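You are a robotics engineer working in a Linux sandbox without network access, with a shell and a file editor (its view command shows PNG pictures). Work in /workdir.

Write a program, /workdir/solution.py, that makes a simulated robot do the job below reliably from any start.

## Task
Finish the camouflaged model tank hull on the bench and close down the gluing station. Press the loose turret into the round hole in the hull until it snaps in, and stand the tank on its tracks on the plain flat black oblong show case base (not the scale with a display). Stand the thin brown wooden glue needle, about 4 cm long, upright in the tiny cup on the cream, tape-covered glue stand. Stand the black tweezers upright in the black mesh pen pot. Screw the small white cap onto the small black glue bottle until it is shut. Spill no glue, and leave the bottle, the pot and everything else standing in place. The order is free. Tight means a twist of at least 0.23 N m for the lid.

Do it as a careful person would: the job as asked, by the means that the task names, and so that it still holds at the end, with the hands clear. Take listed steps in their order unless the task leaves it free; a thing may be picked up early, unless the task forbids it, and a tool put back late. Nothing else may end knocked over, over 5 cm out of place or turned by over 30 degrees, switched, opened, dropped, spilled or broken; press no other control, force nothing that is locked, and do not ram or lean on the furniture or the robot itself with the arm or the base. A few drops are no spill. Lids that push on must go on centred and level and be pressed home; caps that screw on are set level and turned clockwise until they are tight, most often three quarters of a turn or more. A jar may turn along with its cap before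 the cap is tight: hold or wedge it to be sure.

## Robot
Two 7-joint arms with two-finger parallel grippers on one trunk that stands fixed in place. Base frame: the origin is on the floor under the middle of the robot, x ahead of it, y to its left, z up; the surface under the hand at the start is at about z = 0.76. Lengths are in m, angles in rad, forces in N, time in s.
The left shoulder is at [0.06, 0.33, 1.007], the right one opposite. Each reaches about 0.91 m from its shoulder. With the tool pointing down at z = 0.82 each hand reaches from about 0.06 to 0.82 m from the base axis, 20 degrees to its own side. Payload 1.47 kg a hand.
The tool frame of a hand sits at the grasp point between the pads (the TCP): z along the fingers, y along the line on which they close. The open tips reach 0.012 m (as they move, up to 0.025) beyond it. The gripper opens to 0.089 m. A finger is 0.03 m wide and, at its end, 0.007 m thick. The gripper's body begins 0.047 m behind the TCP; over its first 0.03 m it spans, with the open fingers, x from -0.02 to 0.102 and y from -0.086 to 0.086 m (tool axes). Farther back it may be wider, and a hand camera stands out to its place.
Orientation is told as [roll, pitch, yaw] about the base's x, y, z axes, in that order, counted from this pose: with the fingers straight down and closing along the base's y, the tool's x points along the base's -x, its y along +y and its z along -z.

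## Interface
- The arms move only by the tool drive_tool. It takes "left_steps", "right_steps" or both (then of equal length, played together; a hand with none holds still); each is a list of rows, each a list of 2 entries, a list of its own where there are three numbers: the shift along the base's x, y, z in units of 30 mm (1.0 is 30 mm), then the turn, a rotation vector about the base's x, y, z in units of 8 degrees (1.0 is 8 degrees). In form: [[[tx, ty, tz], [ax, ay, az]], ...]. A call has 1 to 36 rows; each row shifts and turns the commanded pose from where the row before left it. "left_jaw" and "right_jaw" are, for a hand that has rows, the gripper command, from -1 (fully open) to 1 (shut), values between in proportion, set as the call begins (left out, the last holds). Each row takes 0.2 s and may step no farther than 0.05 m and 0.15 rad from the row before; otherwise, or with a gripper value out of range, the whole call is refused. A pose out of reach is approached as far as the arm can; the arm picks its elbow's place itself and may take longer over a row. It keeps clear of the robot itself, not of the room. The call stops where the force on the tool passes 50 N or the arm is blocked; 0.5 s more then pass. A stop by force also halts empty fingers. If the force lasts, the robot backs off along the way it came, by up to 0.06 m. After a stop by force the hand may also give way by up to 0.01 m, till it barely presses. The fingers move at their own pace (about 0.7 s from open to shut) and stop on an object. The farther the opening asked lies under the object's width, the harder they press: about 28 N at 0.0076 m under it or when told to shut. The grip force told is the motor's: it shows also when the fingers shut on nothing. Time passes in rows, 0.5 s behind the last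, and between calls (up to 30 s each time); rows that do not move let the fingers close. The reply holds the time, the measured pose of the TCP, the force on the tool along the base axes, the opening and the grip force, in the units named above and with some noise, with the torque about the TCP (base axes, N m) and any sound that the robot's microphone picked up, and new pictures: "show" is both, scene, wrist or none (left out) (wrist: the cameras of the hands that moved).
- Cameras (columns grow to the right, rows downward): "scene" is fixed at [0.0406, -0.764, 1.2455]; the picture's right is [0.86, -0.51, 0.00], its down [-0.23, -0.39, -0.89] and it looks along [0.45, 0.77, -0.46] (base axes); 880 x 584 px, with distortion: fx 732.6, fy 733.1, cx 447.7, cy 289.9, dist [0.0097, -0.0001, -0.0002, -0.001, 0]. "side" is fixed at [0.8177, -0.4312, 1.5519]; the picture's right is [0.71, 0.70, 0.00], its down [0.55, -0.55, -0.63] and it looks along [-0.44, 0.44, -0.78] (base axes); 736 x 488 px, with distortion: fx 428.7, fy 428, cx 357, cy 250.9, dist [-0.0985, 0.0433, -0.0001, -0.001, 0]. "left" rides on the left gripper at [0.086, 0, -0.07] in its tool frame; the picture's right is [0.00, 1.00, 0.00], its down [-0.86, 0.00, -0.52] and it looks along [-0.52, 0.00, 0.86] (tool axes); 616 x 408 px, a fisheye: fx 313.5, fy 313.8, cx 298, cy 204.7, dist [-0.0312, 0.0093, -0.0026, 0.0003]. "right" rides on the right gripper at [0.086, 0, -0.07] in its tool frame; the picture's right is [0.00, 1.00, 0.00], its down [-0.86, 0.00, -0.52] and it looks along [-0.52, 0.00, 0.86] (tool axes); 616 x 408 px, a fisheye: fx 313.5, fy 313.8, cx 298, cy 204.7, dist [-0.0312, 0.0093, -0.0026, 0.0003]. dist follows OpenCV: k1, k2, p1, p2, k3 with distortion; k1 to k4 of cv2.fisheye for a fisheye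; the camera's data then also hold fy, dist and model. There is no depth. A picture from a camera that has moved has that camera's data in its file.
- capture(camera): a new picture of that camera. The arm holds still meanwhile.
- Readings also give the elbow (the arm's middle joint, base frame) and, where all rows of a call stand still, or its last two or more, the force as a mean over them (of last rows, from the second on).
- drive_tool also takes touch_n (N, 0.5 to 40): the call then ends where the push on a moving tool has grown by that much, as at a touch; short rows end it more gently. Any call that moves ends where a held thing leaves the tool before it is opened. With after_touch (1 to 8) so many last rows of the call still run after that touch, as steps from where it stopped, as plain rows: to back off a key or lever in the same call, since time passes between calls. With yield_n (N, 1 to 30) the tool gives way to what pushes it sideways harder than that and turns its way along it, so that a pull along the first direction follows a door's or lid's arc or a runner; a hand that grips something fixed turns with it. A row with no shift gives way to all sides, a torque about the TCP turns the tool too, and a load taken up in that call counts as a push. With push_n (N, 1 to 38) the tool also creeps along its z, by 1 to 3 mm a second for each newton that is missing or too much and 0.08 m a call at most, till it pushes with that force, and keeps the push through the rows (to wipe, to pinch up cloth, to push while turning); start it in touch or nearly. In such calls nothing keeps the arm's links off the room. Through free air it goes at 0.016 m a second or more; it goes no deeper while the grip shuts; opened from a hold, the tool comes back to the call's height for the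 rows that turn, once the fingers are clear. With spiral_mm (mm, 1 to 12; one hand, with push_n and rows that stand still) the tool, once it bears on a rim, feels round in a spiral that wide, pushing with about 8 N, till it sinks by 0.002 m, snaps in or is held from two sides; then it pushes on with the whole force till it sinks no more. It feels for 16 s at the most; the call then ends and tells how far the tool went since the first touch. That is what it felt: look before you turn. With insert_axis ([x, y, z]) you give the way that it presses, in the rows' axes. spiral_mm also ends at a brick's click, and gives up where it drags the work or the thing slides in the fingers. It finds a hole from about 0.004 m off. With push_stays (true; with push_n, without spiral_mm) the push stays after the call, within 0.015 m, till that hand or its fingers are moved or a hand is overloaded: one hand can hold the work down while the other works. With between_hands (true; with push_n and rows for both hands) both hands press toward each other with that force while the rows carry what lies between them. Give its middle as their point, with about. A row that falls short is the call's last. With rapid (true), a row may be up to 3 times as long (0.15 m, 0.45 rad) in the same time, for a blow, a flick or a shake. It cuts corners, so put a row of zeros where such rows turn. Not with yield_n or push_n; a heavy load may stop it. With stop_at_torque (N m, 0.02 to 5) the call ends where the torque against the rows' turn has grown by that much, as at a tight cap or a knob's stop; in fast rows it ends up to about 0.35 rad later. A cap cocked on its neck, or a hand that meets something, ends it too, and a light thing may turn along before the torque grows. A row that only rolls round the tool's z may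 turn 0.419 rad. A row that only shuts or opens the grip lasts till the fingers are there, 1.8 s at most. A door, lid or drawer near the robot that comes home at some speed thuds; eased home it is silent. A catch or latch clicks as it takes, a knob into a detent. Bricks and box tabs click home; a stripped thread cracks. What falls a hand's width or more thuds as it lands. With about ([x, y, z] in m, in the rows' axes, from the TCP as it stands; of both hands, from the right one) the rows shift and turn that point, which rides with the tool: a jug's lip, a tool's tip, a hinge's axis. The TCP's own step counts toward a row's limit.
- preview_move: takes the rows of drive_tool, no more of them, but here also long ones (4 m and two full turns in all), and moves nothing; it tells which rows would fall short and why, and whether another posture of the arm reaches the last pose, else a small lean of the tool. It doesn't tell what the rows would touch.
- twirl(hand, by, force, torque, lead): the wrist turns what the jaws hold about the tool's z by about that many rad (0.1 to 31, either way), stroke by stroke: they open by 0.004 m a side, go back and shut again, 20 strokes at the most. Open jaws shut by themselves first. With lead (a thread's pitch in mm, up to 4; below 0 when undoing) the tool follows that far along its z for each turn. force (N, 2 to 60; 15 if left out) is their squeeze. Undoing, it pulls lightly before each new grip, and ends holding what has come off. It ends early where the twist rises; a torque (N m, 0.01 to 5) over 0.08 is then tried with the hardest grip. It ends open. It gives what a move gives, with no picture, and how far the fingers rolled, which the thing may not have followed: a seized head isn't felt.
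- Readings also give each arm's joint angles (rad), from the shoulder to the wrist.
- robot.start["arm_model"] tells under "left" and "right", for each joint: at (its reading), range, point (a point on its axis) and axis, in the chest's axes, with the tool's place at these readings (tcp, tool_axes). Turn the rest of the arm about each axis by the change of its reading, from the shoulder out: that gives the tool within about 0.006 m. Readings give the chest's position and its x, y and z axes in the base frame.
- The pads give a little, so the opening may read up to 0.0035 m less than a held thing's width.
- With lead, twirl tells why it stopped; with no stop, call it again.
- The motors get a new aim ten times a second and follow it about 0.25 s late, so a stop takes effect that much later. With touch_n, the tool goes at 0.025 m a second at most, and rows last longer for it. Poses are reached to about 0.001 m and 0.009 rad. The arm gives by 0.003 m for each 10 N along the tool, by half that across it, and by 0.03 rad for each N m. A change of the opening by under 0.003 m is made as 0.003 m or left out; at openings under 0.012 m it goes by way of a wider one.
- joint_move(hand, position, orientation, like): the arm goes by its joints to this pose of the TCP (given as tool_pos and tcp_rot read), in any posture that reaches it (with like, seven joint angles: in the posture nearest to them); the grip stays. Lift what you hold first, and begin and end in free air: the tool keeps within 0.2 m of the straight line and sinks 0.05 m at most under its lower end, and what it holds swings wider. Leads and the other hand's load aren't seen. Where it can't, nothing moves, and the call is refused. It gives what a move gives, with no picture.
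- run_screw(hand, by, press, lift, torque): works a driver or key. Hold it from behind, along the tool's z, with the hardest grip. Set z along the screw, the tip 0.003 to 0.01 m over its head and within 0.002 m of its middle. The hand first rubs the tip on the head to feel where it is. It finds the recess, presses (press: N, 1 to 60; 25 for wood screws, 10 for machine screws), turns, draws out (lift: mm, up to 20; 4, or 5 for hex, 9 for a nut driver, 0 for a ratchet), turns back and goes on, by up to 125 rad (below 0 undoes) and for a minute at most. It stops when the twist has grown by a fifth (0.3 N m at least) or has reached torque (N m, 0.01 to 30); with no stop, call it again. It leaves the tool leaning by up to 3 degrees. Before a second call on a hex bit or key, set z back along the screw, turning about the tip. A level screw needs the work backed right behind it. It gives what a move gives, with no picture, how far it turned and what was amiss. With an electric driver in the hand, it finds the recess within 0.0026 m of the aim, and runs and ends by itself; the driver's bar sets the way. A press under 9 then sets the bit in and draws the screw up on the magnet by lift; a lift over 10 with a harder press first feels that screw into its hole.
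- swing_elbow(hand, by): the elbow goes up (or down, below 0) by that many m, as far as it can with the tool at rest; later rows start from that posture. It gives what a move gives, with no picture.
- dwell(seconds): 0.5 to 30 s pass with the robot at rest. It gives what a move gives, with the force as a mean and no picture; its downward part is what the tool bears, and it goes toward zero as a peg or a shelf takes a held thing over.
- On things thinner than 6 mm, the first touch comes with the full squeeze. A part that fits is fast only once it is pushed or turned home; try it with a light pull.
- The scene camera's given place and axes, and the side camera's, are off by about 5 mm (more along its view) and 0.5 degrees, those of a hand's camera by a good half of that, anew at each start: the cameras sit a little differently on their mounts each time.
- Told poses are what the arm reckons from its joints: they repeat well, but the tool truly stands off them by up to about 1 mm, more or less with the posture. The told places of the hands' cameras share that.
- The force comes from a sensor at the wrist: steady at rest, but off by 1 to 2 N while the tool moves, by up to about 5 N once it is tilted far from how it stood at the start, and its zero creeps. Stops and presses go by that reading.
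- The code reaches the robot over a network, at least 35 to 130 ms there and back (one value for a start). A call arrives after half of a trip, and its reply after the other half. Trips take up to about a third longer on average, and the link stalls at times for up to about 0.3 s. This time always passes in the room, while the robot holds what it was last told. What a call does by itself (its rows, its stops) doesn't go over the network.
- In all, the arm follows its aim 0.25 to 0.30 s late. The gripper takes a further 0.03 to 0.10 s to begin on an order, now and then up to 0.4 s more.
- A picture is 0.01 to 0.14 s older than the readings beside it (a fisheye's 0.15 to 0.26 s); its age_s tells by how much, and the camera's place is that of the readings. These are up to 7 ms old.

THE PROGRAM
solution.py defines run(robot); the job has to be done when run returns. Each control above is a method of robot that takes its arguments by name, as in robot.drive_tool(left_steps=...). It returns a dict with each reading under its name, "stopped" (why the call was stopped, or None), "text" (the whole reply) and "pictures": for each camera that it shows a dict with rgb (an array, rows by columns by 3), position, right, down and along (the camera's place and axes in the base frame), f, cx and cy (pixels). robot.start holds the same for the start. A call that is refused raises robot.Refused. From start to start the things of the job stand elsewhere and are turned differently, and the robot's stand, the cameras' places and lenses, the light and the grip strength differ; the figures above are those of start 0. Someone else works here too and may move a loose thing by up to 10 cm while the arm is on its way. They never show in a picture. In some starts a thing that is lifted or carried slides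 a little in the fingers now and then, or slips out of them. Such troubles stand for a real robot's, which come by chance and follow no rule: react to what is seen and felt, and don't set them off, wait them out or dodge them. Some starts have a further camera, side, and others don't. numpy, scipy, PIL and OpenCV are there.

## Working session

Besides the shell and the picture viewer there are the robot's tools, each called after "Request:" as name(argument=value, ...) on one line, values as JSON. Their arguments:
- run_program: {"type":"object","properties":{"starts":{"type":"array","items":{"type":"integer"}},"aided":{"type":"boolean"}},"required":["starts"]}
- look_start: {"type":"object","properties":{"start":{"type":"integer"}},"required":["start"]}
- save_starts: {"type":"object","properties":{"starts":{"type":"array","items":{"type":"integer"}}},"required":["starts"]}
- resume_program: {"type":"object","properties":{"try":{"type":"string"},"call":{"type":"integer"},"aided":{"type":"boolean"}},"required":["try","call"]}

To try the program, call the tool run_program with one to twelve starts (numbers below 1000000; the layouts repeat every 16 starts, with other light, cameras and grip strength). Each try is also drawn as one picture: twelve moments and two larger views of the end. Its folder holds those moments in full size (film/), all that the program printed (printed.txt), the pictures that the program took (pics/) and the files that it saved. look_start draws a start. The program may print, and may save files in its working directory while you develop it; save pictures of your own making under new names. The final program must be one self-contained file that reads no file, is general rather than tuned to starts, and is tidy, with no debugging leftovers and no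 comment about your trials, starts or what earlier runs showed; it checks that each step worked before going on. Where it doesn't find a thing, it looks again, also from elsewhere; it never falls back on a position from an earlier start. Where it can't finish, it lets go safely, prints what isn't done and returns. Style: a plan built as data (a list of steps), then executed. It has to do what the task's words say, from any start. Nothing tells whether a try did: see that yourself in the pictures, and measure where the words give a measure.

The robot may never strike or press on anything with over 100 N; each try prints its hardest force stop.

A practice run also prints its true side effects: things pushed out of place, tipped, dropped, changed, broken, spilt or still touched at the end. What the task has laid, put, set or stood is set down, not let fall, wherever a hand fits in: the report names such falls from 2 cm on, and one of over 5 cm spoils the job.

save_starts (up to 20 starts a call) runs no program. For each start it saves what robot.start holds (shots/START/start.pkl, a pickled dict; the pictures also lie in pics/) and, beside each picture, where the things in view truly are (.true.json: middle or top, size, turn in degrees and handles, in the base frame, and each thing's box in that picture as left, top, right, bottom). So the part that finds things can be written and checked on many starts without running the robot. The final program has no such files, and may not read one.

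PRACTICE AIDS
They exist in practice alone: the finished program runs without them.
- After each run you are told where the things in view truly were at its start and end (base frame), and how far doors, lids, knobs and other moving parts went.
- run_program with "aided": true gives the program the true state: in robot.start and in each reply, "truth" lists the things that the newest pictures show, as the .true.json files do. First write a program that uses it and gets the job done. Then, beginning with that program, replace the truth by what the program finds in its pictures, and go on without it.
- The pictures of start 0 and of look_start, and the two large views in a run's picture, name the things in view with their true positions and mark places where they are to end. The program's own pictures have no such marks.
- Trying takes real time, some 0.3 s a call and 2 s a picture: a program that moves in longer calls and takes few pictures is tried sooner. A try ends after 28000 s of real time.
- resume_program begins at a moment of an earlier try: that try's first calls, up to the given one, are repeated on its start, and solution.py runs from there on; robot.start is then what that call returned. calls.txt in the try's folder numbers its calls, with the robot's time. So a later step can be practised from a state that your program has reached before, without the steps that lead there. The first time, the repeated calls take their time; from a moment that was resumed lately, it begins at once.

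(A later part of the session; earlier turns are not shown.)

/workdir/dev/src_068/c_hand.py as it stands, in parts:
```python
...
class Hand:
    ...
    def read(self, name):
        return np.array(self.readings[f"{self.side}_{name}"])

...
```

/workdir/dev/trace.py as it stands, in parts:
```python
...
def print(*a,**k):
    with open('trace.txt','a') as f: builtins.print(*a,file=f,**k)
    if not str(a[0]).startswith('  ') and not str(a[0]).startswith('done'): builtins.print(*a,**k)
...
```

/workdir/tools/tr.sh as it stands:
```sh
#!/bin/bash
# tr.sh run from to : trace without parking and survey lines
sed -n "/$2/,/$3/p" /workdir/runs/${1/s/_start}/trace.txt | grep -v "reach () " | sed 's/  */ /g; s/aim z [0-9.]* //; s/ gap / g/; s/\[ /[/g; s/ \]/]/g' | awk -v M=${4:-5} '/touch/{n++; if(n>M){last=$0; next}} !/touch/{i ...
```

```bash
cd /workdir; cat src/d2_eyes.py
```

```text
# ---------------------------------------------------------------------------------------- sight

EYE = np.array([0.0861, 0.0, -0.0695])      # place and axes of a hand's camera in tool axes
EYE_AXES = np.array([[0, 1, 0], [-0.857, 0, -0.516], [-0.516, 0, 0.857]]).T
FAINT = 0.15                                # a score that isn't worth a second look
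TINTS = np.float32([[0.5, 0.5, -1], [1, -1, 0]]).T      # from red, green and blue to yellowness and redness
LIGHT, YELLOW, RED, STREAK = range(4)       # the channels of a view, all on a logarithmic scale


def mirrored(points):
    return np.vstack([points, np.multiply(points, [1, -1, 1])])


def fisheye(lens, rays):
    """The pixels at which rays, given in the camera's axes, show."""
    aside = np.maximum(norm(rays[..., :2]), 1e-9)
    angle = np.arctan2(aside, rays[..., 2])
    radius = angle * np.polyval([*lens["dist"][::-1], 1], angle ** 2)
    return rays[..., :2] * (radius / aside)[..., None] * [lens["f"], lens["fy"]] + [lens["cx"], lens["cy"]]


def log_colours(picture):
    return np.log(cv2.GaussianBlur(picture["rgb"].astype(np.float32), None, 0.6) + 12)


def values_at(image, pixels):
    return ndimage.map_coordinates(image, [pixels[..., 1], pixels[..., 0]], order=1, mode="nearest")


def redrawn(image, pixels):
    """The image's values at rows of pixels, nan outside of it; OpenCV takes only so many rows at a time."""
    return np.vstack([cv2.remap(image, pixels[first:first + 30000], None, cv2.INTER_LINEAR, borderValue=np.nan)
                      for first in range(0, len(pixels), 30000)])


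def corrected(place, axes, error):
    return place + axes @ error[:3], axes @ Rotation.from_rotvec(error[3:]).as_matrix()


class Mount:
    """How a hand's camera truly sits, judged by where the open fingers show in pictures of different places."""

    EDGES = mirrored(np.vstack([np.linspace((0.015, 0.0464, 0.012), (0.015, 0.05, 0.012), 4),
                                np.linspace((0.011, 0.0443, 0.0124), (-0.012, 0.0443, 0.0124), 8),
                                np.linspace((-0.015, 0.0443, 0.008), (-0.015, 0.0443, -0.021), 8),
                                np.linspace((0.015, 0.0516, 0.01), (0.015, 0.0516, 0.001), 5)]))
    PADS = mirrored(np.linspace((0, 0.0444, 0.005), (0, 0.0444, -0.02), 10))
    FINGER = np.array([(x, y, z) for x in (-0.016, 0.016)
                       for y, z in ((0.0435, 0.0135), (0.053, 0.0135), (0.0435, -0.04), (0.06, -0.04))])
    KNUCKLES = np.array([(0.012, y, z) for y, z in ((0.05, -0.02), (0.09, -0.02), (0.11, -0.06), (0.05, -0.06))])
    BODY_ROW = 360                          # the gripper's body fills the picture from this row on

    def __init__(self, pictures):
        self.lens = pictures[0]
        brightest = np.max([picture["rgb"].max(2) for picture in pictures], 0).astype(np.float32)
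        pads = np.percentile(values_at(brightest, self.pixels(self.PADS, np.zeros(6))), 25)
        halfway = (pads + np.median(brightest)) / 2
        dark = cv2.resize(brightest, None, fx=3, fy=3, interpolation=cv2.INTER_CUBIC) < halfway
        outside = (ndimage.distance_transform_edt(~dark) - ndimage.distance_transform_edt(dark)) / 3

        def misfit(error):
            return values_at(outside, 3 * self.pixels(self.EDGES, error) + 1)

        shifts = np.mgrid[-6:7, -6:7, -4:5, :1, :1, :1].reshape(6, -1).T * [0.0015, 0.0015, 0.003, 0, 0, 0]
        rough = min(shifts, key=lambda error: np.minimum(abs(misfit(error)), 4).sum())
        self.error = least_squares(lambda error: np.r_[misfit(error) / 0.5, error / 0.004], rough,
                                   x_scale=0.001, loss="soft_l1").x
        self.neutral = np.median([log_colours(picture)[:self.BODY_ROW] @ TINTS for picture in pictures], (0, 1, 2))
        self.hidden = np.zeros(brightest.shape, np.uint8)
        self.hidden[self.BODY_ROW:] = 1
        for part in (self.FINGER, self.KNUCKLES):
            for corners in np.split(self.pixels(mirrored(part), self.error), 2):
                cv2.fillConvexPoly(self.hidden, cv2.convexHull(np.round(corners).astype(np.int32)), 1)

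    def pixels(self, points, error):
        place, axes = corrected(EYE, EYE_AXES, error)
        return fisheye(self.lens, (points - place) @ axes)


class View:
    """A picture redrawn as a plain camera in the same place would see it, looking straight down.

    Places on the bench are complex numbers here: x + iy.
    """

    FOCUS, HALF = 320, 330                  # in pixels

    def __init__(self, picture, mount):
        told = Rotation.from_matrix(np.transpose([picture["right"], picture["down"], picture["along"]])).as_matrix()
        place, axes = corrected(np.array(picture["position"]), told, mount.error)
        self.spot, self.height = complex(*place[:2]), place[2]
        y, x = np.mgrid[-self.HALF:self.HALF + 1, -self.HALF:self.HALF + 1] / self.FOCUS
        pixels = fisheye(picture, np.stack([x, y, -np.ones_like(x)], -1) @ axes).astype(np.float32)
        colours = log_colours(picture)
        tints = np.maximum(colours @ TINTS - mount.neutral, -0.08)      # blue and green count as plain grey
        green = colours[..., 1].copy()
        channels = colours.max(2), *cv2.split(tints), abs(green - cv2.GaussianBlur(green, None, 1.5))
        self.channels = [redrawn(np.where(mount.hidden, np.nan, channel), pixels) for channel in channels]

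    def sample(self, channel, points, spots, angles, foot):
        """The channel at a thing's points (columns) for each of its poses (rows); nan where they don't show."""
        scale = (self.FOCUS / (self.height - foot - points[:, 2])).astype(np.float32)
        offsets = np.complex64(np.exp(1j * angles[:, None])) * np.complex64(points[:, 0] + 1j * points[:, 1])
        pixels = ((spots - self.spot)[:, None].astype(np.complex64) + offsets) * scale + self.HALF * (1 + 1j)
        pixels = pixels.view(np.float32).reshape(len(spots), -1, 2)
        return redrawn(self.channels[channel], pixels)


@dataclass
class Cue:
    """Points of a thing that differ in a channel from their partners round it.

    A difference of `full` bears the cue out fully, one of `none` not at all; if either way will do, so
    does the opposite difference.  Of several sets of partners the most telling counts, since the thing
    itself may hide some.  Without partners, the points' own level counts.
    """
    channel: int
    points: np.ndarray
    partners: list
    full: float
    none: float = 0.0
    either_way: bool = False

    def strength(self, view, *poses):
        own = view.sample(self.channel, self.points, *poses)
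        steps = np.array([own - view.sample(self.channel, partners, *poses) for partners in self.partners] or [own])
        if self.either_way:
            steps = np.copysign(steps, self.full)
        share = np.clip(np.fmax.reduce((steps - self.none) / (self.full - self.none)), -1, 1)
        shown = np.isfinite(share)
        count = shown.sum(1)
        return np.where(count >= 0.55 * shown.shape[1], np.nansum(share, 1) / np.maximum(count, 1), np.nan)


@dataclass
class Sighting:
    score: float
    spot: complex
    angle: float

    def same_as(self, other):
        return abs(self.spot - other.spot) <= 0.006 and math.cos(self.angle - other.angle) >= 0


def best_first(sightings):
    return sorted(filter(None, sightings), key=lambda sighting: -sighting.score)


@dataclass
class Look:
    """What a thing looks like from above.  Its first cue is the same however the thing is turned."""
    cues: list
    sure: float                             # the least score that counts from close by; from afar, half of it does
    turns: int = 1                          # how many directions have to be tried
    step: float = 0.002                     # and how closely spaced the places
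    foot: float = BENCH
    reversible: bool = False

    def scores(self, view, spots, angles, least=-1.0):
        """From 0 to 1 for each pose, nan where too little of the thing would show; exact only from least on."""
        scores = np.ones(len(spots))
        for cue in self.cues[::-1]:
            live = scores > least
            if live.any():
                scores[live] *= np.maximum(cue.strength(view, spots[live], angles[live], self.foot), 0)
        return scores

    def settled(self, view, spot, angle):
        """The middle of the poses that fit best close to the given one; None if they don't show."""
        turning = (self.turns > 1) * 4
        x, y, turned = np.mgrid[-7:8, -7:8, -turning:turning + 1].reshape(3, -1)
        for fineness in (0.3, 0.2):
            spots = spot + (x + 1j * y) * self.step * fineness
            angles = angle + turned * math.tau / self.turns * fineness
            scores = self.scores(view, spots, angles)
            if np.isnan(scores).mean() > 0.5:
                return None
            best = np.nanmax(scores)
            weights = np.exp((np.nan_to_num(scores) - best) / 0.03)
            spot, angle = np.average(spots, weights=weights), np.average(angles, weights=weights)
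        return Sighting(float(best), spot, float(angle))

    def sightings(self, view, middle, radius, count):
        """The places within the radius of the middle where the view looks most like the thing."""
        x, y = np.mgrid[-radius:radius:self.step, -radius:radius:self.step].reshape(2, -1)
        spots = middle + (x + 1j * y)[np.hypot(x, y) < radius]
        spots = spots[(spots.real > 0.14) & (abs(spots.imag) < 0.55)]
        rough = np.nan_to_num(self.cues[0].strength(view, spots, np.zeros(1), self.foot))
        spots = spots[np.argsort(-rough)[:np.clip((rough > 0.4).sum(), 1, 2000)]]
        spots, angles = np.repeat(spots, self.turns), np.tile(circle(self.turns), len(spots))
        scores, sightings = np.nan_to_num(self.scores(view, spots, angles, FAINT)), []
        while len(sightings) < count and scores.max() > FAINT:
            best = scores.argmax()
            sightings.append(self.settled(view, spots[best], angles[best]))
            scores[(abs(spots - spots[best]) < 4 * self.step) & (np.cos(angles - angles[best]) > 0)] = 0
        return best_first(sightings)

    def thing(self, sighting, form, expected_angle=0.0):
        """The thing as sighted; where several directions look alike, the one nearest to the expected."""
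        alike = 2 if self.reversible else 1
        angle = expected_angle + (self.turns > 1) * wrap(alike * (sighting.angle - expected_angle)) / alike
        return Thing(np.array([sighting.spot.real, sighting.spot.imag, self.foot]), angle, form)


# The points of the looks are written in mm.

def dots(*points):
    return np.array(points) / 1000


def ring(radius, z, count=16):
    return (radius * compass(circle(count)) + z * UP) / 1000


def frame(back, front, half, z):
    """Points along the four sides of an oblong."""
    sides = np.linspace((back, half, z), (front, half, z), 10)[1:-1]
    return mirrored(np.vstack([sides, [(x, share * half, z) for x in (back, front) for share in (0.2, 0.6)]])) / 1000


def strip(xs, ys, z):
    """Points on both sides of the x axis."""
    return mirrored(np.transpose(np.broadcast_arrays(xs, ys, z))) / 1000


def camouflage(z):
    """The cues of the turret's top at this height: its light patches and its green one on the brown ground."""
    patches = np.c_[[-22.5, -18, -13.5, -8.5, -2, 4.5, 14.5, 8, 12.5, -6.5],
                    [4, -11.5, 10, 13, 11.5, 13, 1.5, -3, -7.5, -5], [z] * 10] / 1000
    ground = np.c_[[-16, -17, -11, -8, -2, 4, 9, 1, 3, -13], [2, -5, 3, 7, 5, 7.5, 6, -2, -9, -4], [z] * 10] / 1000
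    return [Cue(YELLOW, ground, [], 0.18, 0.05),
            *(Cue(LIGHT, patches[half::2], [ground[half::2]], 0.22) for half in (0, 1)),
            Cue(YELLOW, patches, [ground], -0.05, 0.03),
            Cue(RED, ring(1, z, 10) + dots((-2.5, -3.5, 0)), [ground], -0.08)]


BLADES = np.array([[-68, -60, -52, -42, -30, -18, -6, 6, 18, 30, 42, 51],
                   [0, 0, 0, 0.4, 1.2, 2, 2.7, 3.2, 3.5, 3.5, 3.3, 3]])
TURRET_SIDES = np.array([[-25, -25, -20, -13, -1, 5, 10, 14], [3, 9, 14.7, 16, 16, 15.5, 12, 7.5]])
TURRET_NORMALS = np.array([[-1, -1, -0.25, 0, 0, 0.1, 0.72, 0.72], [0, 0, 0.97, 1, 1, 1, 0.7, 0.7]])
FLANKS = np.array([[-64, -52, -40, -28, -16, -4, 8, 20, 32, 44], [4, 4.1, 4.1, 4.1, 4.1, 4.1, 4.1, 3.8, 3, 2.1]])
SHOULDERS = [ring(radius, 44) for radius in (11.6, 12.4, 13.2)]
HANDLE = dots(*((x, 0, 2) for x in (-4.5, -2, 0, 2, 4.5)))
SLOTS = np.array([(x, y, 105) for x in (-122, -107, -92) for y in np.arange(8, 90, 19)]) / 1000
TRACKS, TAIL = np.arange(-36, 37, 12), np.arange(-64, -45, 6)
RIM_CUE = Cue(LIGHT, np.tile(ring(38, 97, 12), (2, 1)), [np.vstack([ring(33, 97, 12), ring(43, 97, 12)])], -0.4)
CASE_CUES = [Cue(LIGHT, ring(25, 12), [ring(95, 0)], -0.4, 0.3),
             Cue(LIGHT, frame(-77, 77, 34.5, 12), [frame(-83, 83, 40.5, z) for z in (12, 0)], -0.5)]
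CAP_CUES = [Cue(YELLOW, ring(6, 16), [ring(13, 16), ring(13, 0)], 0.04, -0.03),
            Cue(LIGHT, ring(13, 0), [ring(7.3, 16)], -0.6, -0.9),
            Cue(LIGHT, ring(18, 0), [ring(11, 16), ring(11, 0)], 0.05, -0.1)]
TURRET_RIM = strip(*(TURRET_SIDES - 1.8 * TURRET_NORMALS), 14)
ROUND_TURRET = [strip(*(TURRET_SIDES + 2 * TURRET_NORMALS), z) for z in (14, 5)]
UNDER_PATCHES = np.c_[[-21, -18.5, -21, -13, -8, 5, 14.5, 13], [-4, 10, -8, -10.5, -14, -13, -1, 8], [13] * 8] / 1000
UNDER_GROUND = np.c_[[-15, -18, -14, -13, -12, 12, 12.5, -10], [-1, 3, -5, 3, 6, -7, -6, 12], [13] * 8] / 1000
GUN, BESIDE_GUN = (strip(np.arange(28, 73, 11), aside, 12) for aside in (0, 4.5))
TWEEZERS_CUES = [Cue(LIGHT, ring(1.5, 4), [ring(10, 4)], -0.15, 0.15),
                 Cue(LIGHT, strip([-66.5, -66.5], 0, 4), [strip([-73, -78], 0, 4)], -0.3, 0.8, either_way=True)]
LOOKS = {
    "cap": Look([Cue(LIGHT, ring(7, 16), [ring(10.5, 16), ring(11, 0)], 0.16), *CAP_CUES,
                 Cue(STREAK, ring(3, 16), [ring(8.6, 16)], -0.01, 0.01)], 0.7),
    "upturned cap": Look([Cue(LIGHT, ring(7.4, 16), [ring(4.5, 16)], 0.4), *CAP_CUES,
                          Cue(LIGHT, ring(7.4, 16), [ring(10.5, 16), ring(11, 0)], 0.08, -0.05)], 0.7, step=0.0015),
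    "lying cap": Look([Cue(LIGHT, ring(5, 16), [ring(11, 0)], 0.12), *CAP_CUES,
                       Cue(YELLOW, strip([-7, 7], 7.5, 12), [strip([-9.5, 9.5], 10, 9)], 0.06, 0.02, either_way=True),
                       Cue(LIGHT, strip([-7, -7, 7, 7], [1, 5, 1, 5], 16),
                           [strip([-9.2, -9.2, 9.2, 9.2], [1, 5, 1, 5], 9)], 0.15),
                       Cue(LIGHT, strip([-5, 0, 5], 7.5, 13), [strip([-5, 0, 5], 0, 17)], -0.08, 0.08),
                       Cue(LIGHT, strip([9.3, 9.3], [1, 3], 9), [strip([-9.3, -9.3], [1, 3], 9)], -0.15, 0.8)],
                      0.65, turns=36, step=0.0015),
    "bottle": Look([Cue(LIGHT, ring(11.8, 46), [ring(15.5, 44)], -0.5),
                    Cue(LIGHT, ring(3, 73), [ring(16, 44)], -1.0),
                    Cue(LIGHT, ring(9, 57), [ring(11.8, 47)], 0.3, -0.2)], 0.55),
    "capped bottle": Look([Cue(LIGHT, ring(3, 78), SHOULDERS, 0.6), Cue(LIGHT, ring(7.5, 78), SHOULDERS, 0.6),
                           Cue(LIGHT, ring(17, 44), SHOULDERS, 0.4)], 0.6, step=0.001),
    "turret": Look([Cue(YELLOW, ring(9, 14), [ring(31, 14)], 0.12), Cue(YELLOW, TURRET_RIM, ROUND_TURRET, 0.2),
                    Cue(YELLOW, GUN, [BESIDE_GUN], 0.1, -0.02)], 0.6, turns=120, foot=BENCH + 0.004),
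    "upturned turret": Look([Cue(LIGHT, ring(7.5, 18), [ring(12, 13)], -0.2, -0.05),
                             Cue(YELLOW, ring(12.5, 13), [], 0.1),
                             Cue(LIGHT, ring(7, 18), [ring(3, 18)], 0.05, 0.15, either_way=True),
                             Cue(LIGHT, ring(7, 18), [ring(13, 13)], -0.7, -1.1),
                             Cue(LIGHT, TURRET_RIM, ROUND_TURRET, -0.2, 0.2, either_way=True),
                             Cue(LIGHT, GUN, [BESIDE_GUN], -0.15, 0.15, either_way=True),
                             Cue(YELLOW, UNDER_PATCHES, [], 0.12),
                             Cue(LIGHT, UNDER_PATCHES, [UNDER_GROUND], 0.22)], 0.42, turns=120),
    "turret on the hull": Look([Cue(YELLOW, ring(12, 25), [ring(62, 10)], 0.2), *camouflage(25)],
                               0.42, turns=60, foot=BENCH + 0.004),
    "hull": Look([Cue(LIGHT, ring(8.8, 22), [ring(12, 22)], -0.7), Cue(LIGHT, ring(9.7, 22), [ring(11, 22)], -1.0, 1.5),
                  Cue(YELLOW, frame(-50, 42, 21.5, 22), [frame(-55, 47.5, 26, 22), frame(-58, 51, 28, 0)], 0.12),
                  Cue(LIGHT, strip([-46, -46, -41, -41], [6, 12, 6, 12], 22),
                      [strip(-33, [6, 12, 6, 12], 22)], -0.12, 0.2)], 0.5, turns=48),
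    "tank": Look([Cue(YELLOW, ring(12, 34), [], 0.15), *camouflage(34),
                  Cue(YELLOW, strip(TRACKS, 21.5, 22), [strip(TRACKS, 26, 22), strip(TRACKS, 28, 0)], 0.1, -0.1)],
                 0.45, turns=60),
    "fallen tank": Look([Cue(YELLOW, ring(12, 40), [], 0.15), *camouflage(40)], 0.42, turns=60),
    "case": Look([*CASE_CUES, Cue(STREAK, frame(-60, 60, 22, 12), [], 0.04, 0.08)],
                 0.4, turns=72, step=0.003, reversible=True),
    "laden case": Look(CASE_CUES, 0.4, turns=72, step=0.003, reversible=True),
    "tank on its base": Look([Cue(YELLOW, ring(15, 37), [], 0.15), CASE_CUES[1],
                              Cue(LIGHT, frame(-42, 42, 18, 34), [frame(-72, 72, 34.5, 12)], 0.4)],
                             0.6, turns=72, step=0.003, reversible=True),
    "flat tweezers": Look([*TWEEZERS_CUES, Cue(LIGHT, strip([51, 51], 0, 4), [strip([59, 63], 0, 4)], -0.3, 0.6),
                           *(Cue(LIGHT, strip(xs, ys - 1.3, 4), [strip(xs, 0, 4)], 0.1, 0.35, either_way=True)
                             for xs, ys in (FLANKS[:, :4], FLANKS[:, 6:9])),
                           Cue(LIGHT, strip(FLANKS[0, 7:], 0, 4), [strip(FLANKS[0, 7:], 4.5, 4)], -0.6, -0.1),
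                           *(Cue(LIGHT, inner, [outer], -0.45) for inner, outer in
                             zip(*(np.split(strip(FLANKS[0], FLANKS[1] + aside, 4), 2) for aside in (-1.3, 2))))],
                          0.65, turns=180),
    "tweezers": Look([*TWEEZERS_CUES, Cue(LIGHT, strip(*BLADES[:, 7:], 4), [strip(BLADES[0, 7:], 0, 4)], -0.1, 0.7),
                      Cue(LIGHT, strip([51, 51], 3, 4), [strip([58, 63], 3, 4)], -0.3, 0.6),
                      Cue(LIGHT, strip(TAIL, 0, 4), [strip(TAIL, 3, 4)], -0.35, either_way=True),
                      *(Cue(LIGHT, blade, [blade + [0, aside, 0]], -0.45)
                        for blade, aside in zip(np.split(strip(*BLADES, 4), 2), (0.005, -0.005)))], 0.38, turns=180),
    "pot": Look([RIM_CUE, Cue(LIGHT, ring(28, 4), [ring(46, 0)], -0.4)], 0.7),
    "filled pot": Look([RIM_CUE, Cue(LIGHT, strip([43, 45, 47], 0, 97), [strip([43, 45, 47], 5, 97)], -0.3)],
                       0.85, turns=180),
    "needle": Look([Cue(YELLOW, ring(0.5, 2), [ring(9, 0)], 0.18),
                    Cue(STREAK, strip([-22, -16, -12, 34, 40, 46], 1, 1), [], 0.04, 0.08),
                    Cue(STREAK, strip(np.arange(10, 27, 4), 2.5, 1), [], 0.03, 0.08),
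                    Cue(STREAK, strip(np.arange(10, 27, 2), 0, 1), [strip(np.arange(10, 27, 2), 3, 1)], 0.02, -0.04),
                    Cue(RED, HANDLE, [HANDLE + [0, aside, 0] for aside in (-0.004, 0.004)], 0.06),
                    Cue(RED, HANDLE, [ring(9, 0, 5)], 0.16, 0.27),
                    *(Cue(YELLOW, dots((3 * end, 0, 2)), [dots((9.5 * end, 0, 2))], 0.17) for end in (1, -1)),
                    *(Cue(YELLOW, HANDLE, [HANDLE + [0, aside, 0]], 0.17) for aside in (-0.0035, 0.0035))],
                   0.5, turns=72, step=0.0015),
    "cup": Look([Cue(YELLOW, ring(4.8, 19), [ring(8.5, 19), ring(9, 0)], -0.12),
                 Cue(YELLOW, ring(11, 0), [], 0.12, 0.0),
                 Cue(RED, ring(9, 0), [], 0.02, 0.07),
                 Cue(LIGHT, ring(3, 15), [ring(10, 0)], 0, -0.3)], 0.75, foot=BENCH + 0.019),
    "filled cup": Look([Cue(RED, ring(0.5, 28), [ring(5.5, 28)], 0.06),
                        Cue(YELLOW, ring(0.5, 28), [ring(5.5, 28)], 0.12)], 0.85, step=0.001, foot=BENCH + 0.019),
    "curing box": Look([Cue(RED, ring(4, 108), [ring(24, 105)], 0.4, 0.2),
                        Cue(LIGHT, SLOTS, [SLOTS + [0, 0.0095, 0]], -0.4, -0.15)], 0.8, turns=180, step=0.003),
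}

# The forms that a thing may have once it has been worked on; a look that others can pass for comes after them.
FORMS = {"cap": ["upturned cap", "lying cap", "cap"],
         "turret": ["upturned turret", "turret", "turret on the hull"],
         "tank": ["fallen tank"],
         "case": ["case", "laden case"],
         "tweezers": ["flat tweezers", "tweezers"]}


def ranked(look, views):
    """Sightings of a thing, the best first, each judged by all views that show its place."""
    judged = []
    for candidate in best_first(sighting for view in views for sighting in look.sightings(view, view.spot, 0.3, 3)):
        if any(candidate.same_as(other) for other in judged):
            continue
        scores, weights = [candidate.score], [1]
        for view in views:
            aside = abs(candidate.spot - view.spot)
            sighting = aside < 0.32 and look.settled(view, candidate.spot, candidate.angle)
            if sighting:
                scores.append(sighting.score)
                weights.append((0.1 + aside) ** -2)
        judged.append(replace(candidate, score=np.average(scores, weights=weights)))
    return best_first(judged)


def found(forms, views, room, vain_spots):
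    """The likeliest place of a thing in views from afar, or None.

    It can't lie inside what stands in the room, and spots that were looked at in vain count for less.
    """
    def worth(candidate):
        form, sighting = candidate
        free = room.clearance(np.array([[sighting.spot.real, sighting.spot.imag, BENCH + 0.05, 0]])) > 0
        letdowns = sum(abs(sighting.spot - spot) < 0.015 for spot in vain_spots)
        return free * sighting.score / LOOKS[form].sure * 0.7 ** letdowns

    best = max(((form, sighting) for form in forms for sighting in ranked(LOOKS[form], views)), key=worth, default=None)
    return LOOKS[best[0]].thing(best[1], best[0]) if best and worth(best) > 0.5 else None


def located(forms, view, expected):
    """The thing near its expected place, in the first of the forms that a view from close by shows; or None."""
    for form in forms:
        look = LOOKS[form]
        for best in look.sightings(view, expected.spot, 0.03, 3)[:1]:
            if best.score > look.sure:
                return look.thing(best, form, expected.angle)
    return None


def bareness(views):
    """A function that tells how far round points on the bench the views show its plain, light top without a speck."""
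    cell, corner = 0.002, np.array([0.1, -0.6])
    spots = (np.mgrid[:350, :600].transpose(1, 2, 0) * cell + corner) @ [1, 1j]

    def maps(channel, points):
        values = np.array([view.sample(channel, points, spots.ravel(), np.zeros(1), BENCH).max(1) for view in views])
        return np.where([abs(spots - view.spot) < 0.25 for view in views], values.reshape(-1, *spots.shape), np.nan)

    lights, streaks = maps(LIGHT, dots((0, 0, 0))), maps(STREAK, ring(1, 0, 5))
    edges = np.hypot(*np.gradient(ndimage.gaussian_filter(lights, (0, 0.8, 0.8)), axis=(1, 2)))
    plain = 2 * ((edges < 0.04) & (lights > np.nanmedian(lights) - 0.3)).sum(0) > np.isfinite(edges).sum(0)
    plain &= np.nansum(streaks - 0.02 - np.nanmedian(streaks), 0) < 0
    distances = cell * ndimage.distance_transform_edt(np.pad(plain, 1))[1:-1, 1:-1]
    return lambda points: values_at(distances.T, (points[..., :2] - corner) / cell)
```

```bash
cd /workdir; cat runs/068_start63/printed.txt; echo ----; cat runs/068_start70/printed.txt; echo; tools/tr.sh 068s63 'done: stand the needle' 'done: set the turret' 7 | head -90
```

```text
setback, set the cap on the bottle: no arm can get there
setback, set the turret into the hull: the turret would not go in
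setback, set the turret into the hull: the turret would not go in
----
setback, stand the needle in the glue cup: the left arm was at the end of its reach
setback, stand the tank on the show case base: the tank slipped out of the fingers
setback, stand the tank on the show case base: no tank on its base is to be seen
setback, stand the tank on the show case base: nowhere to be seen: tank
setback, set the turret into the hull: nowhere to be seen: hull
setback, set the turret into the hull: nowhere to be seen: hull
not done: set the turret into the hull
not done: press the turret home
not done: stand the tank on the show case base

done: stand the needle in the glue cup
 located [27] turret 0.94 [0.6119 0.2663] -179
 located [28] hull 0.99 [0.4234 0.0858] -169
 reach ('turret',) left [0.5739 0.2657 0.8301] [1. 31.] -> [0.6119 0.2663 0.7942] [1. 0.] cost 0.0 cpu 0.1 t 430
 located [29] turret 0.92 [0.6119 0.2669] -179
 touch False [0.6115 0.2667 0.7945] [1. -0.] F [0.5 -0.3 -0.3] g0.0416
 shut left 0.0355 [0.6116 0.2668 0.7948] [1. -0.] F [0.2 -0.2 -0.1]
 reach ('hull',) left [0.4231 0.0857 0.8288] [12. -0.] -> [0.4231 0.0857 0.8178] [12. -0.] cost 0.0 cpu 0.1 t 443
 touch True [0.4251 0.0806 0.8109] [12. -0.] F [0.5 -0.4 -0.3] g0.0352
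 peck [0.4232 0.0858 0.8097] [12. -0.] dF 3.1
 peck [0.4219 0.085 0.8102] [11. -0.] dF 5.3
 peck [0.4239 0.0848 0.8097] [12. -0.] dF 5.3
 peck [0.4223 0.0869 0.8077] [11. -0.] dF -0.1
 touch True [0.4225 0.0867 0.8071] [12. -0.] F [0.3 -0.7 0.1] g0.0344
 peck [0.4236 0.087 0.8074] [12. -0.] dF 0.1
 touch True [0.4236 0.0869 0.8074] [12. -0.] F [0.2 -0.6 -0.2] g0.0344
 peck [0.4247 0.086 0.8077] [11. -0.] dF 0.3
 touch True [0.4247 0.0863 0.8076] [12. -0.] F [0.2 0. -0.1] g0.0344
 peck [0.4225 0.083 0.8099] [12. -0.] dF 4.6
 peck [0.4204 0.0865 0.8107] [11. -0.] dF 7.4
 peck [0.4247 0.0838 0.8084] [12. -0.] dF 1.9
 peck [0.4222 0.0878 0.8086] [12. -0.] dF 0.5
 touch True [0.4219 0.0877 0.8067] [12. -0.] F [0.3 -0.2 0.5] g0.0344
 peck [0.424 0.089 0.8077] [12. -0.] dF 0.1
 touch True [0.4242 0.0887 0.8068] [12. -0.] F [0.4 -0.6 -0.1] g0.0344
 peck [0.4254 0.0856 0.8092] [12. -0.] dF 5.0
 peck [0.4204 0.0843 0.8098] [11. -0.] dF 5.4
 peck [0.4252 0.0875 0.8091] [12. -0.] dF 5.2
 peck [0.4223 0.0845 0.8093] [11. -0.] dF 4.4
 peck [0.422 0.0893 0.8105] [12. -0.] dF 7.7
 peck [0.424 0.0825 0.8083] [12. -0.] dF 3.1
 peck [0.4258 0.0838 0.8086] [12. -0.] dF 2.7
 peck [0.4264 0.0859 0.8093] [12. -0.] dF 6.2
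 peck [0.4201 0.0821 0.8099] [12. -0.] dF 5.7
 peck [0.4191 0.088 0.8104] [12. -0.] dF 7.7
 peck [0.4185 0.0851 0.8101] [12. -0.] dF 7.2
 peck [0.4253 0.0881 0.8073] [12. -0.] dF 0.1
 touch True [0.4247 0.0879 0.8068] [12. -0.] F [0.1 -0.5 0.] g0.0344
 peck [0.4269 0.0877 0.8092] [12. -0.] dF 4.2
 peck [0.422 0.0824 0.8091] [11. -0.] dF 4.1
 peck [0.4211 0.0866 0.81] [12. -0.] dF 6.0
 peck [0.4205 0.0889 0.8102] [12. -0.] dF 8.0
 peck [0.4228 0.0894 0.8101] [12. -0.] dF 6.9
 peck [0.4269 0.0844 0.8082] [12. -0.] dF 2.7
 peck [0.4256 0.0901 0.81] [12. -0.] dF 7.1
 peck [0.4261 0.0823 0.8083] [12. -0.] dF 2.0
 peck [0.4241 0.0844 0.8084] [12. -0.] dF 2.5
 peck [0.4197 0.0838 0.8096] [12. -0.] dF 6.2
 peck [0.4225 0.0873 0.8098] [12. -0.] dF 5.2
 peck [0.419 0.0859 0.81] [12. -0.] dF 5.2
 peck [0.423 0.0826 0.8086] [12. -0.] dF 3.4
 peck [0.4224 0.0856 0.8087] [12. -0.] dF 4.3
 peck [0.4265 0.0863 0.8076] [12. -0.] dF 0.3
 touch True [0.4266 0.0862 0.8075] [12. -0.] F [0.3 -0.6 -0.1] g0.0344
 peck [0.4267 0.0889 0.8099] [12. -0.] dF 3.5
 peck [0.4235 0.0892 0.8099] [12. -0.] dF 7.7
setback, set the turret into the hull: the turret would not go in
 touch True [0.6105 0.2684 0.7931] [1. -0.] F [0.3 -0.4 0.3] g0.0344
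 located [30] turret 0.93 [0.6114 0.2667] -176
 located [31] hull 0.98 [0.4257 0.0861] -169
 reach ('turret',) left [0.5735 0.2639 0.8301] [4. 31.] -> [0.6114 0.2667 0.7942] [4. 0.] cost 2.0 cpu 0.2 t 595
 located [32] turret 0.93 [0.6113 0.2673] -176
 touch False [0.6129 0.2674 0.7943] [4. 0.] F [0.3 -0.7 -0.2] g0.0424
 shut left 0.0352 [0.6128 0.2675 0.7942] [4. -0.] F [0.4 -0.6 0.]
 reach ('hull',) left [0.4272 0.0864 0.8282] [11. -0.] -> [0.4272 0.0864 0.8172] [11. -0.] cost 2.0 cpu 0.1 t 608
 touch True [0.4305 0.0818 0.8096] [11. -0.] F [0.3 -0.2 0.2] g0.0348
 peck [0.4271 0.0864 0.8082] [11. 0.] dF 0.5
 touch True [0.4271 0.0865 0.8081] [11. 0.] F [0.2 -0.2 0.1] g0.0348
 peck [0.4279 0.0852 0.8083] [11. 0.] dF 3.3
 peck [0.4281 0.0864 0.8083] [11. 0.] dF 3.9
 peck [0.4256 0.085 0.8095] [11. -0.] dF 5.7
 peck [0.4261 0.0877 0.8065] [11. 0.] dF 0.6
 touch True [0.4262 0.0878 0.8064] [11. 0.] F [0.2 -0.5 0.1] g0.0348
 peck [0.4275 0.0873 0.809] [11. 0.] dF 6.9
 peck [0.4286 0.0866 0.8095] [11. 0.] dF 6.9
 peck [0.4243 0.0856 0.8093] [11. 0.] dF 5.7
 peck [0.4275 0.088 0.8088] [11. 0.] dF 4.4
 peck [0.4272 0.0828 0.8084] [11. 0.] dF 3.5
 peck [0.4289 0.0875 0.8103] [11. 0.] dF 7.3
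 peck [0.4249 0.0866 0.8087] [11. -0.] dF 3.7
 peck [0.4289 0.0847 0.8095] [11. 0.] dF 6.0
 peck [0.4264 0.0838 0.8084] [11. -0.] dF 3.3
 peck [0.4302 0.0854 0.8097] [11. -0.] dF 6.8
 peck [0.4271 0.0889 0.8099] [11. -0.] dF 7.3
 peck [0.4243 0.0882 0.8067] [11. -0.] dF 0.4
 touch True [0.4244 0.0879 0.8065] [11. -0.] F [0.4 -0.3 0.9] g0.0348
 peck [0.4285 0.0887 0.81] [11. -0.] dF 6.9
 peck [0.4296 0.0875 0.8099] [11. -0.] dF 7.1
 peck [0.4266 0.0856 0.8082] [11. -0.] dF 3.6
 peck [0.4245 0.0893 0.8098] [11. -0.] dF 7.2
```

```bash
cd /workdir; for r in runs/06[0-8]_start* runs/05[5-9]_start*; do [ -f $r/trace.txt ] || continue; python3 - $r <<'E'
import sys,re
r=sys.argv[1]
L=open(r+'/trace.txt').read().split('\n')
# find first "reach ('hull',)" followed by touch
out=[]
for i,l in enumerate(L):
    if "reach ('hull',)" in l and i>0 and 'shut' in ''.join(L[max(0,i-2):i]):
        z=float(re.findall(r'\[([^\]]*)\]',l)[2].split()[2])-0.005
        sh=[x for x in L[max(0,i-2):i] if 'shut' in x][-1].split()[2]
        s=f"g{sh} "
        n=0
        for m in L[i+1:i+60]:
            t=m.split()
            if not t or t[0] not in('touch','peck'): break
            zz=float(re.findall(r'\[([^\]]*)\]',m)[0].split()[2])
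            n+=1
            if n<9: s+=f"{t[0][0]}{(zz-z)*1000:.1f} "
            if t[0]=='touch': g=t[-1]
        out.append(s+f"n={n} {g}")
print(r[5:],' | '.join(out))
E
done
```

```text
060_start36 
061_start50 g0.0351 t-0.4 p-3.0 t-5.3 n=3 0.0351
061_start51 g0.036 t-0.4 p-2.7 t-5.1 n=3 0.036
061_start52 g0.0356 t-0.4 p-0.5 p-0.9 p-0.7 p-2.4 t-5.4 n=6 0.0356
061_start53 
061_start54 g0.0355 t-0.1 p-2.0 t-5.5 n=3 0.0355
061_start55 g0.0355 t-0.7 p-2.9 t-5.6 n=3 0.036
061_start56 g0.0356 t2.6 p0.6 t-1.2 n=3 0.0343
061_start57 g0.0351 t-0.5 p-2.1 t-5.5 n=3 0.0351
061_start58 g0.0355 t-0.5 p-2.6 t-5.3 n=3 0.0355
061_start59 g0.0348 t0.3 p-1.1 t-4.6 n=3 0.0343
061_start60 g0.0341 t5.2 p2.8 t0.6 n=3 0.0328
061_start61 g0.0336 t2.1 p0.5 t-3.2 n=3 0.0336
064_start5 
065_start0 
066_start53 
067_start50 g0.0351 t3.4 p1.2 t-1.3 n=3 0.0351
067_start51 g0.0347 t3.4 p3.3 p3.3 p3.6 p3.5 p3.6 p3.3 p1.9 n=9 0.0347
067_start52 g0.0348 t2.9 p2.7 p0.6 t-1.9 n=4 0.0348
068_start62 g0.0351 t-0.4 p-2.0 t-5.0 n=3 0.0351
068_start63 g0.0355 t-1.9 p-3.1 p-2.6 p-3.1 p-5.1 t-5.7 p-5.4 t-5.4 n=48 0.0344 | g0.0352 t-2.6 p-4.0 t-4.1 p-3.9 p-3.9 p-2.7 p-5.7 t-5.8 n=46 0.0348 | g0.0355 t-0.5 p-2.7 t-5.5 n=3 0.0355
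068_start64 g0.0356 t-0.6 p-2.7 t-5.1 n=3 0.0356
068_start65 g0.0352 t-0.9 p-3.1 t-5.3 n=3 0.0352
068_start66 g0.0355 t-0.5 p-2.7 t-5.4 n=3 0.0355
068_start67 g0.0353 t-1.6 p-2.7 p-2.0 p-1.8 p-1.7 p-2.0 p-2.1 p-4.5 n=9 0.0353
068_start68 g0.0353 t-0.6 p-0.5 p-0.7 p-0.3 p-0.4 p-2.3 t-5.2 n=7 0.0353
068_start69 g0.0356 t-0.1 p-2.0 t-5.5 n=3 0.0351
068_start70 g0.0355 t-0.7 p-0.6 p-2.7 t-5.3 n=4 0.0355
068_start71 g0.0353 t-0.1 p-1.9 t-5.2 n=3 0.0353
068_start72 g0.0353 t-0.6 p-3.1 t-5.3 n=3 0.0353
068_start73 g0.0356 t0.1 p-1.7 t-5.3 n=3 0.0361
055_start46 
056_start46 
057_start46 
```

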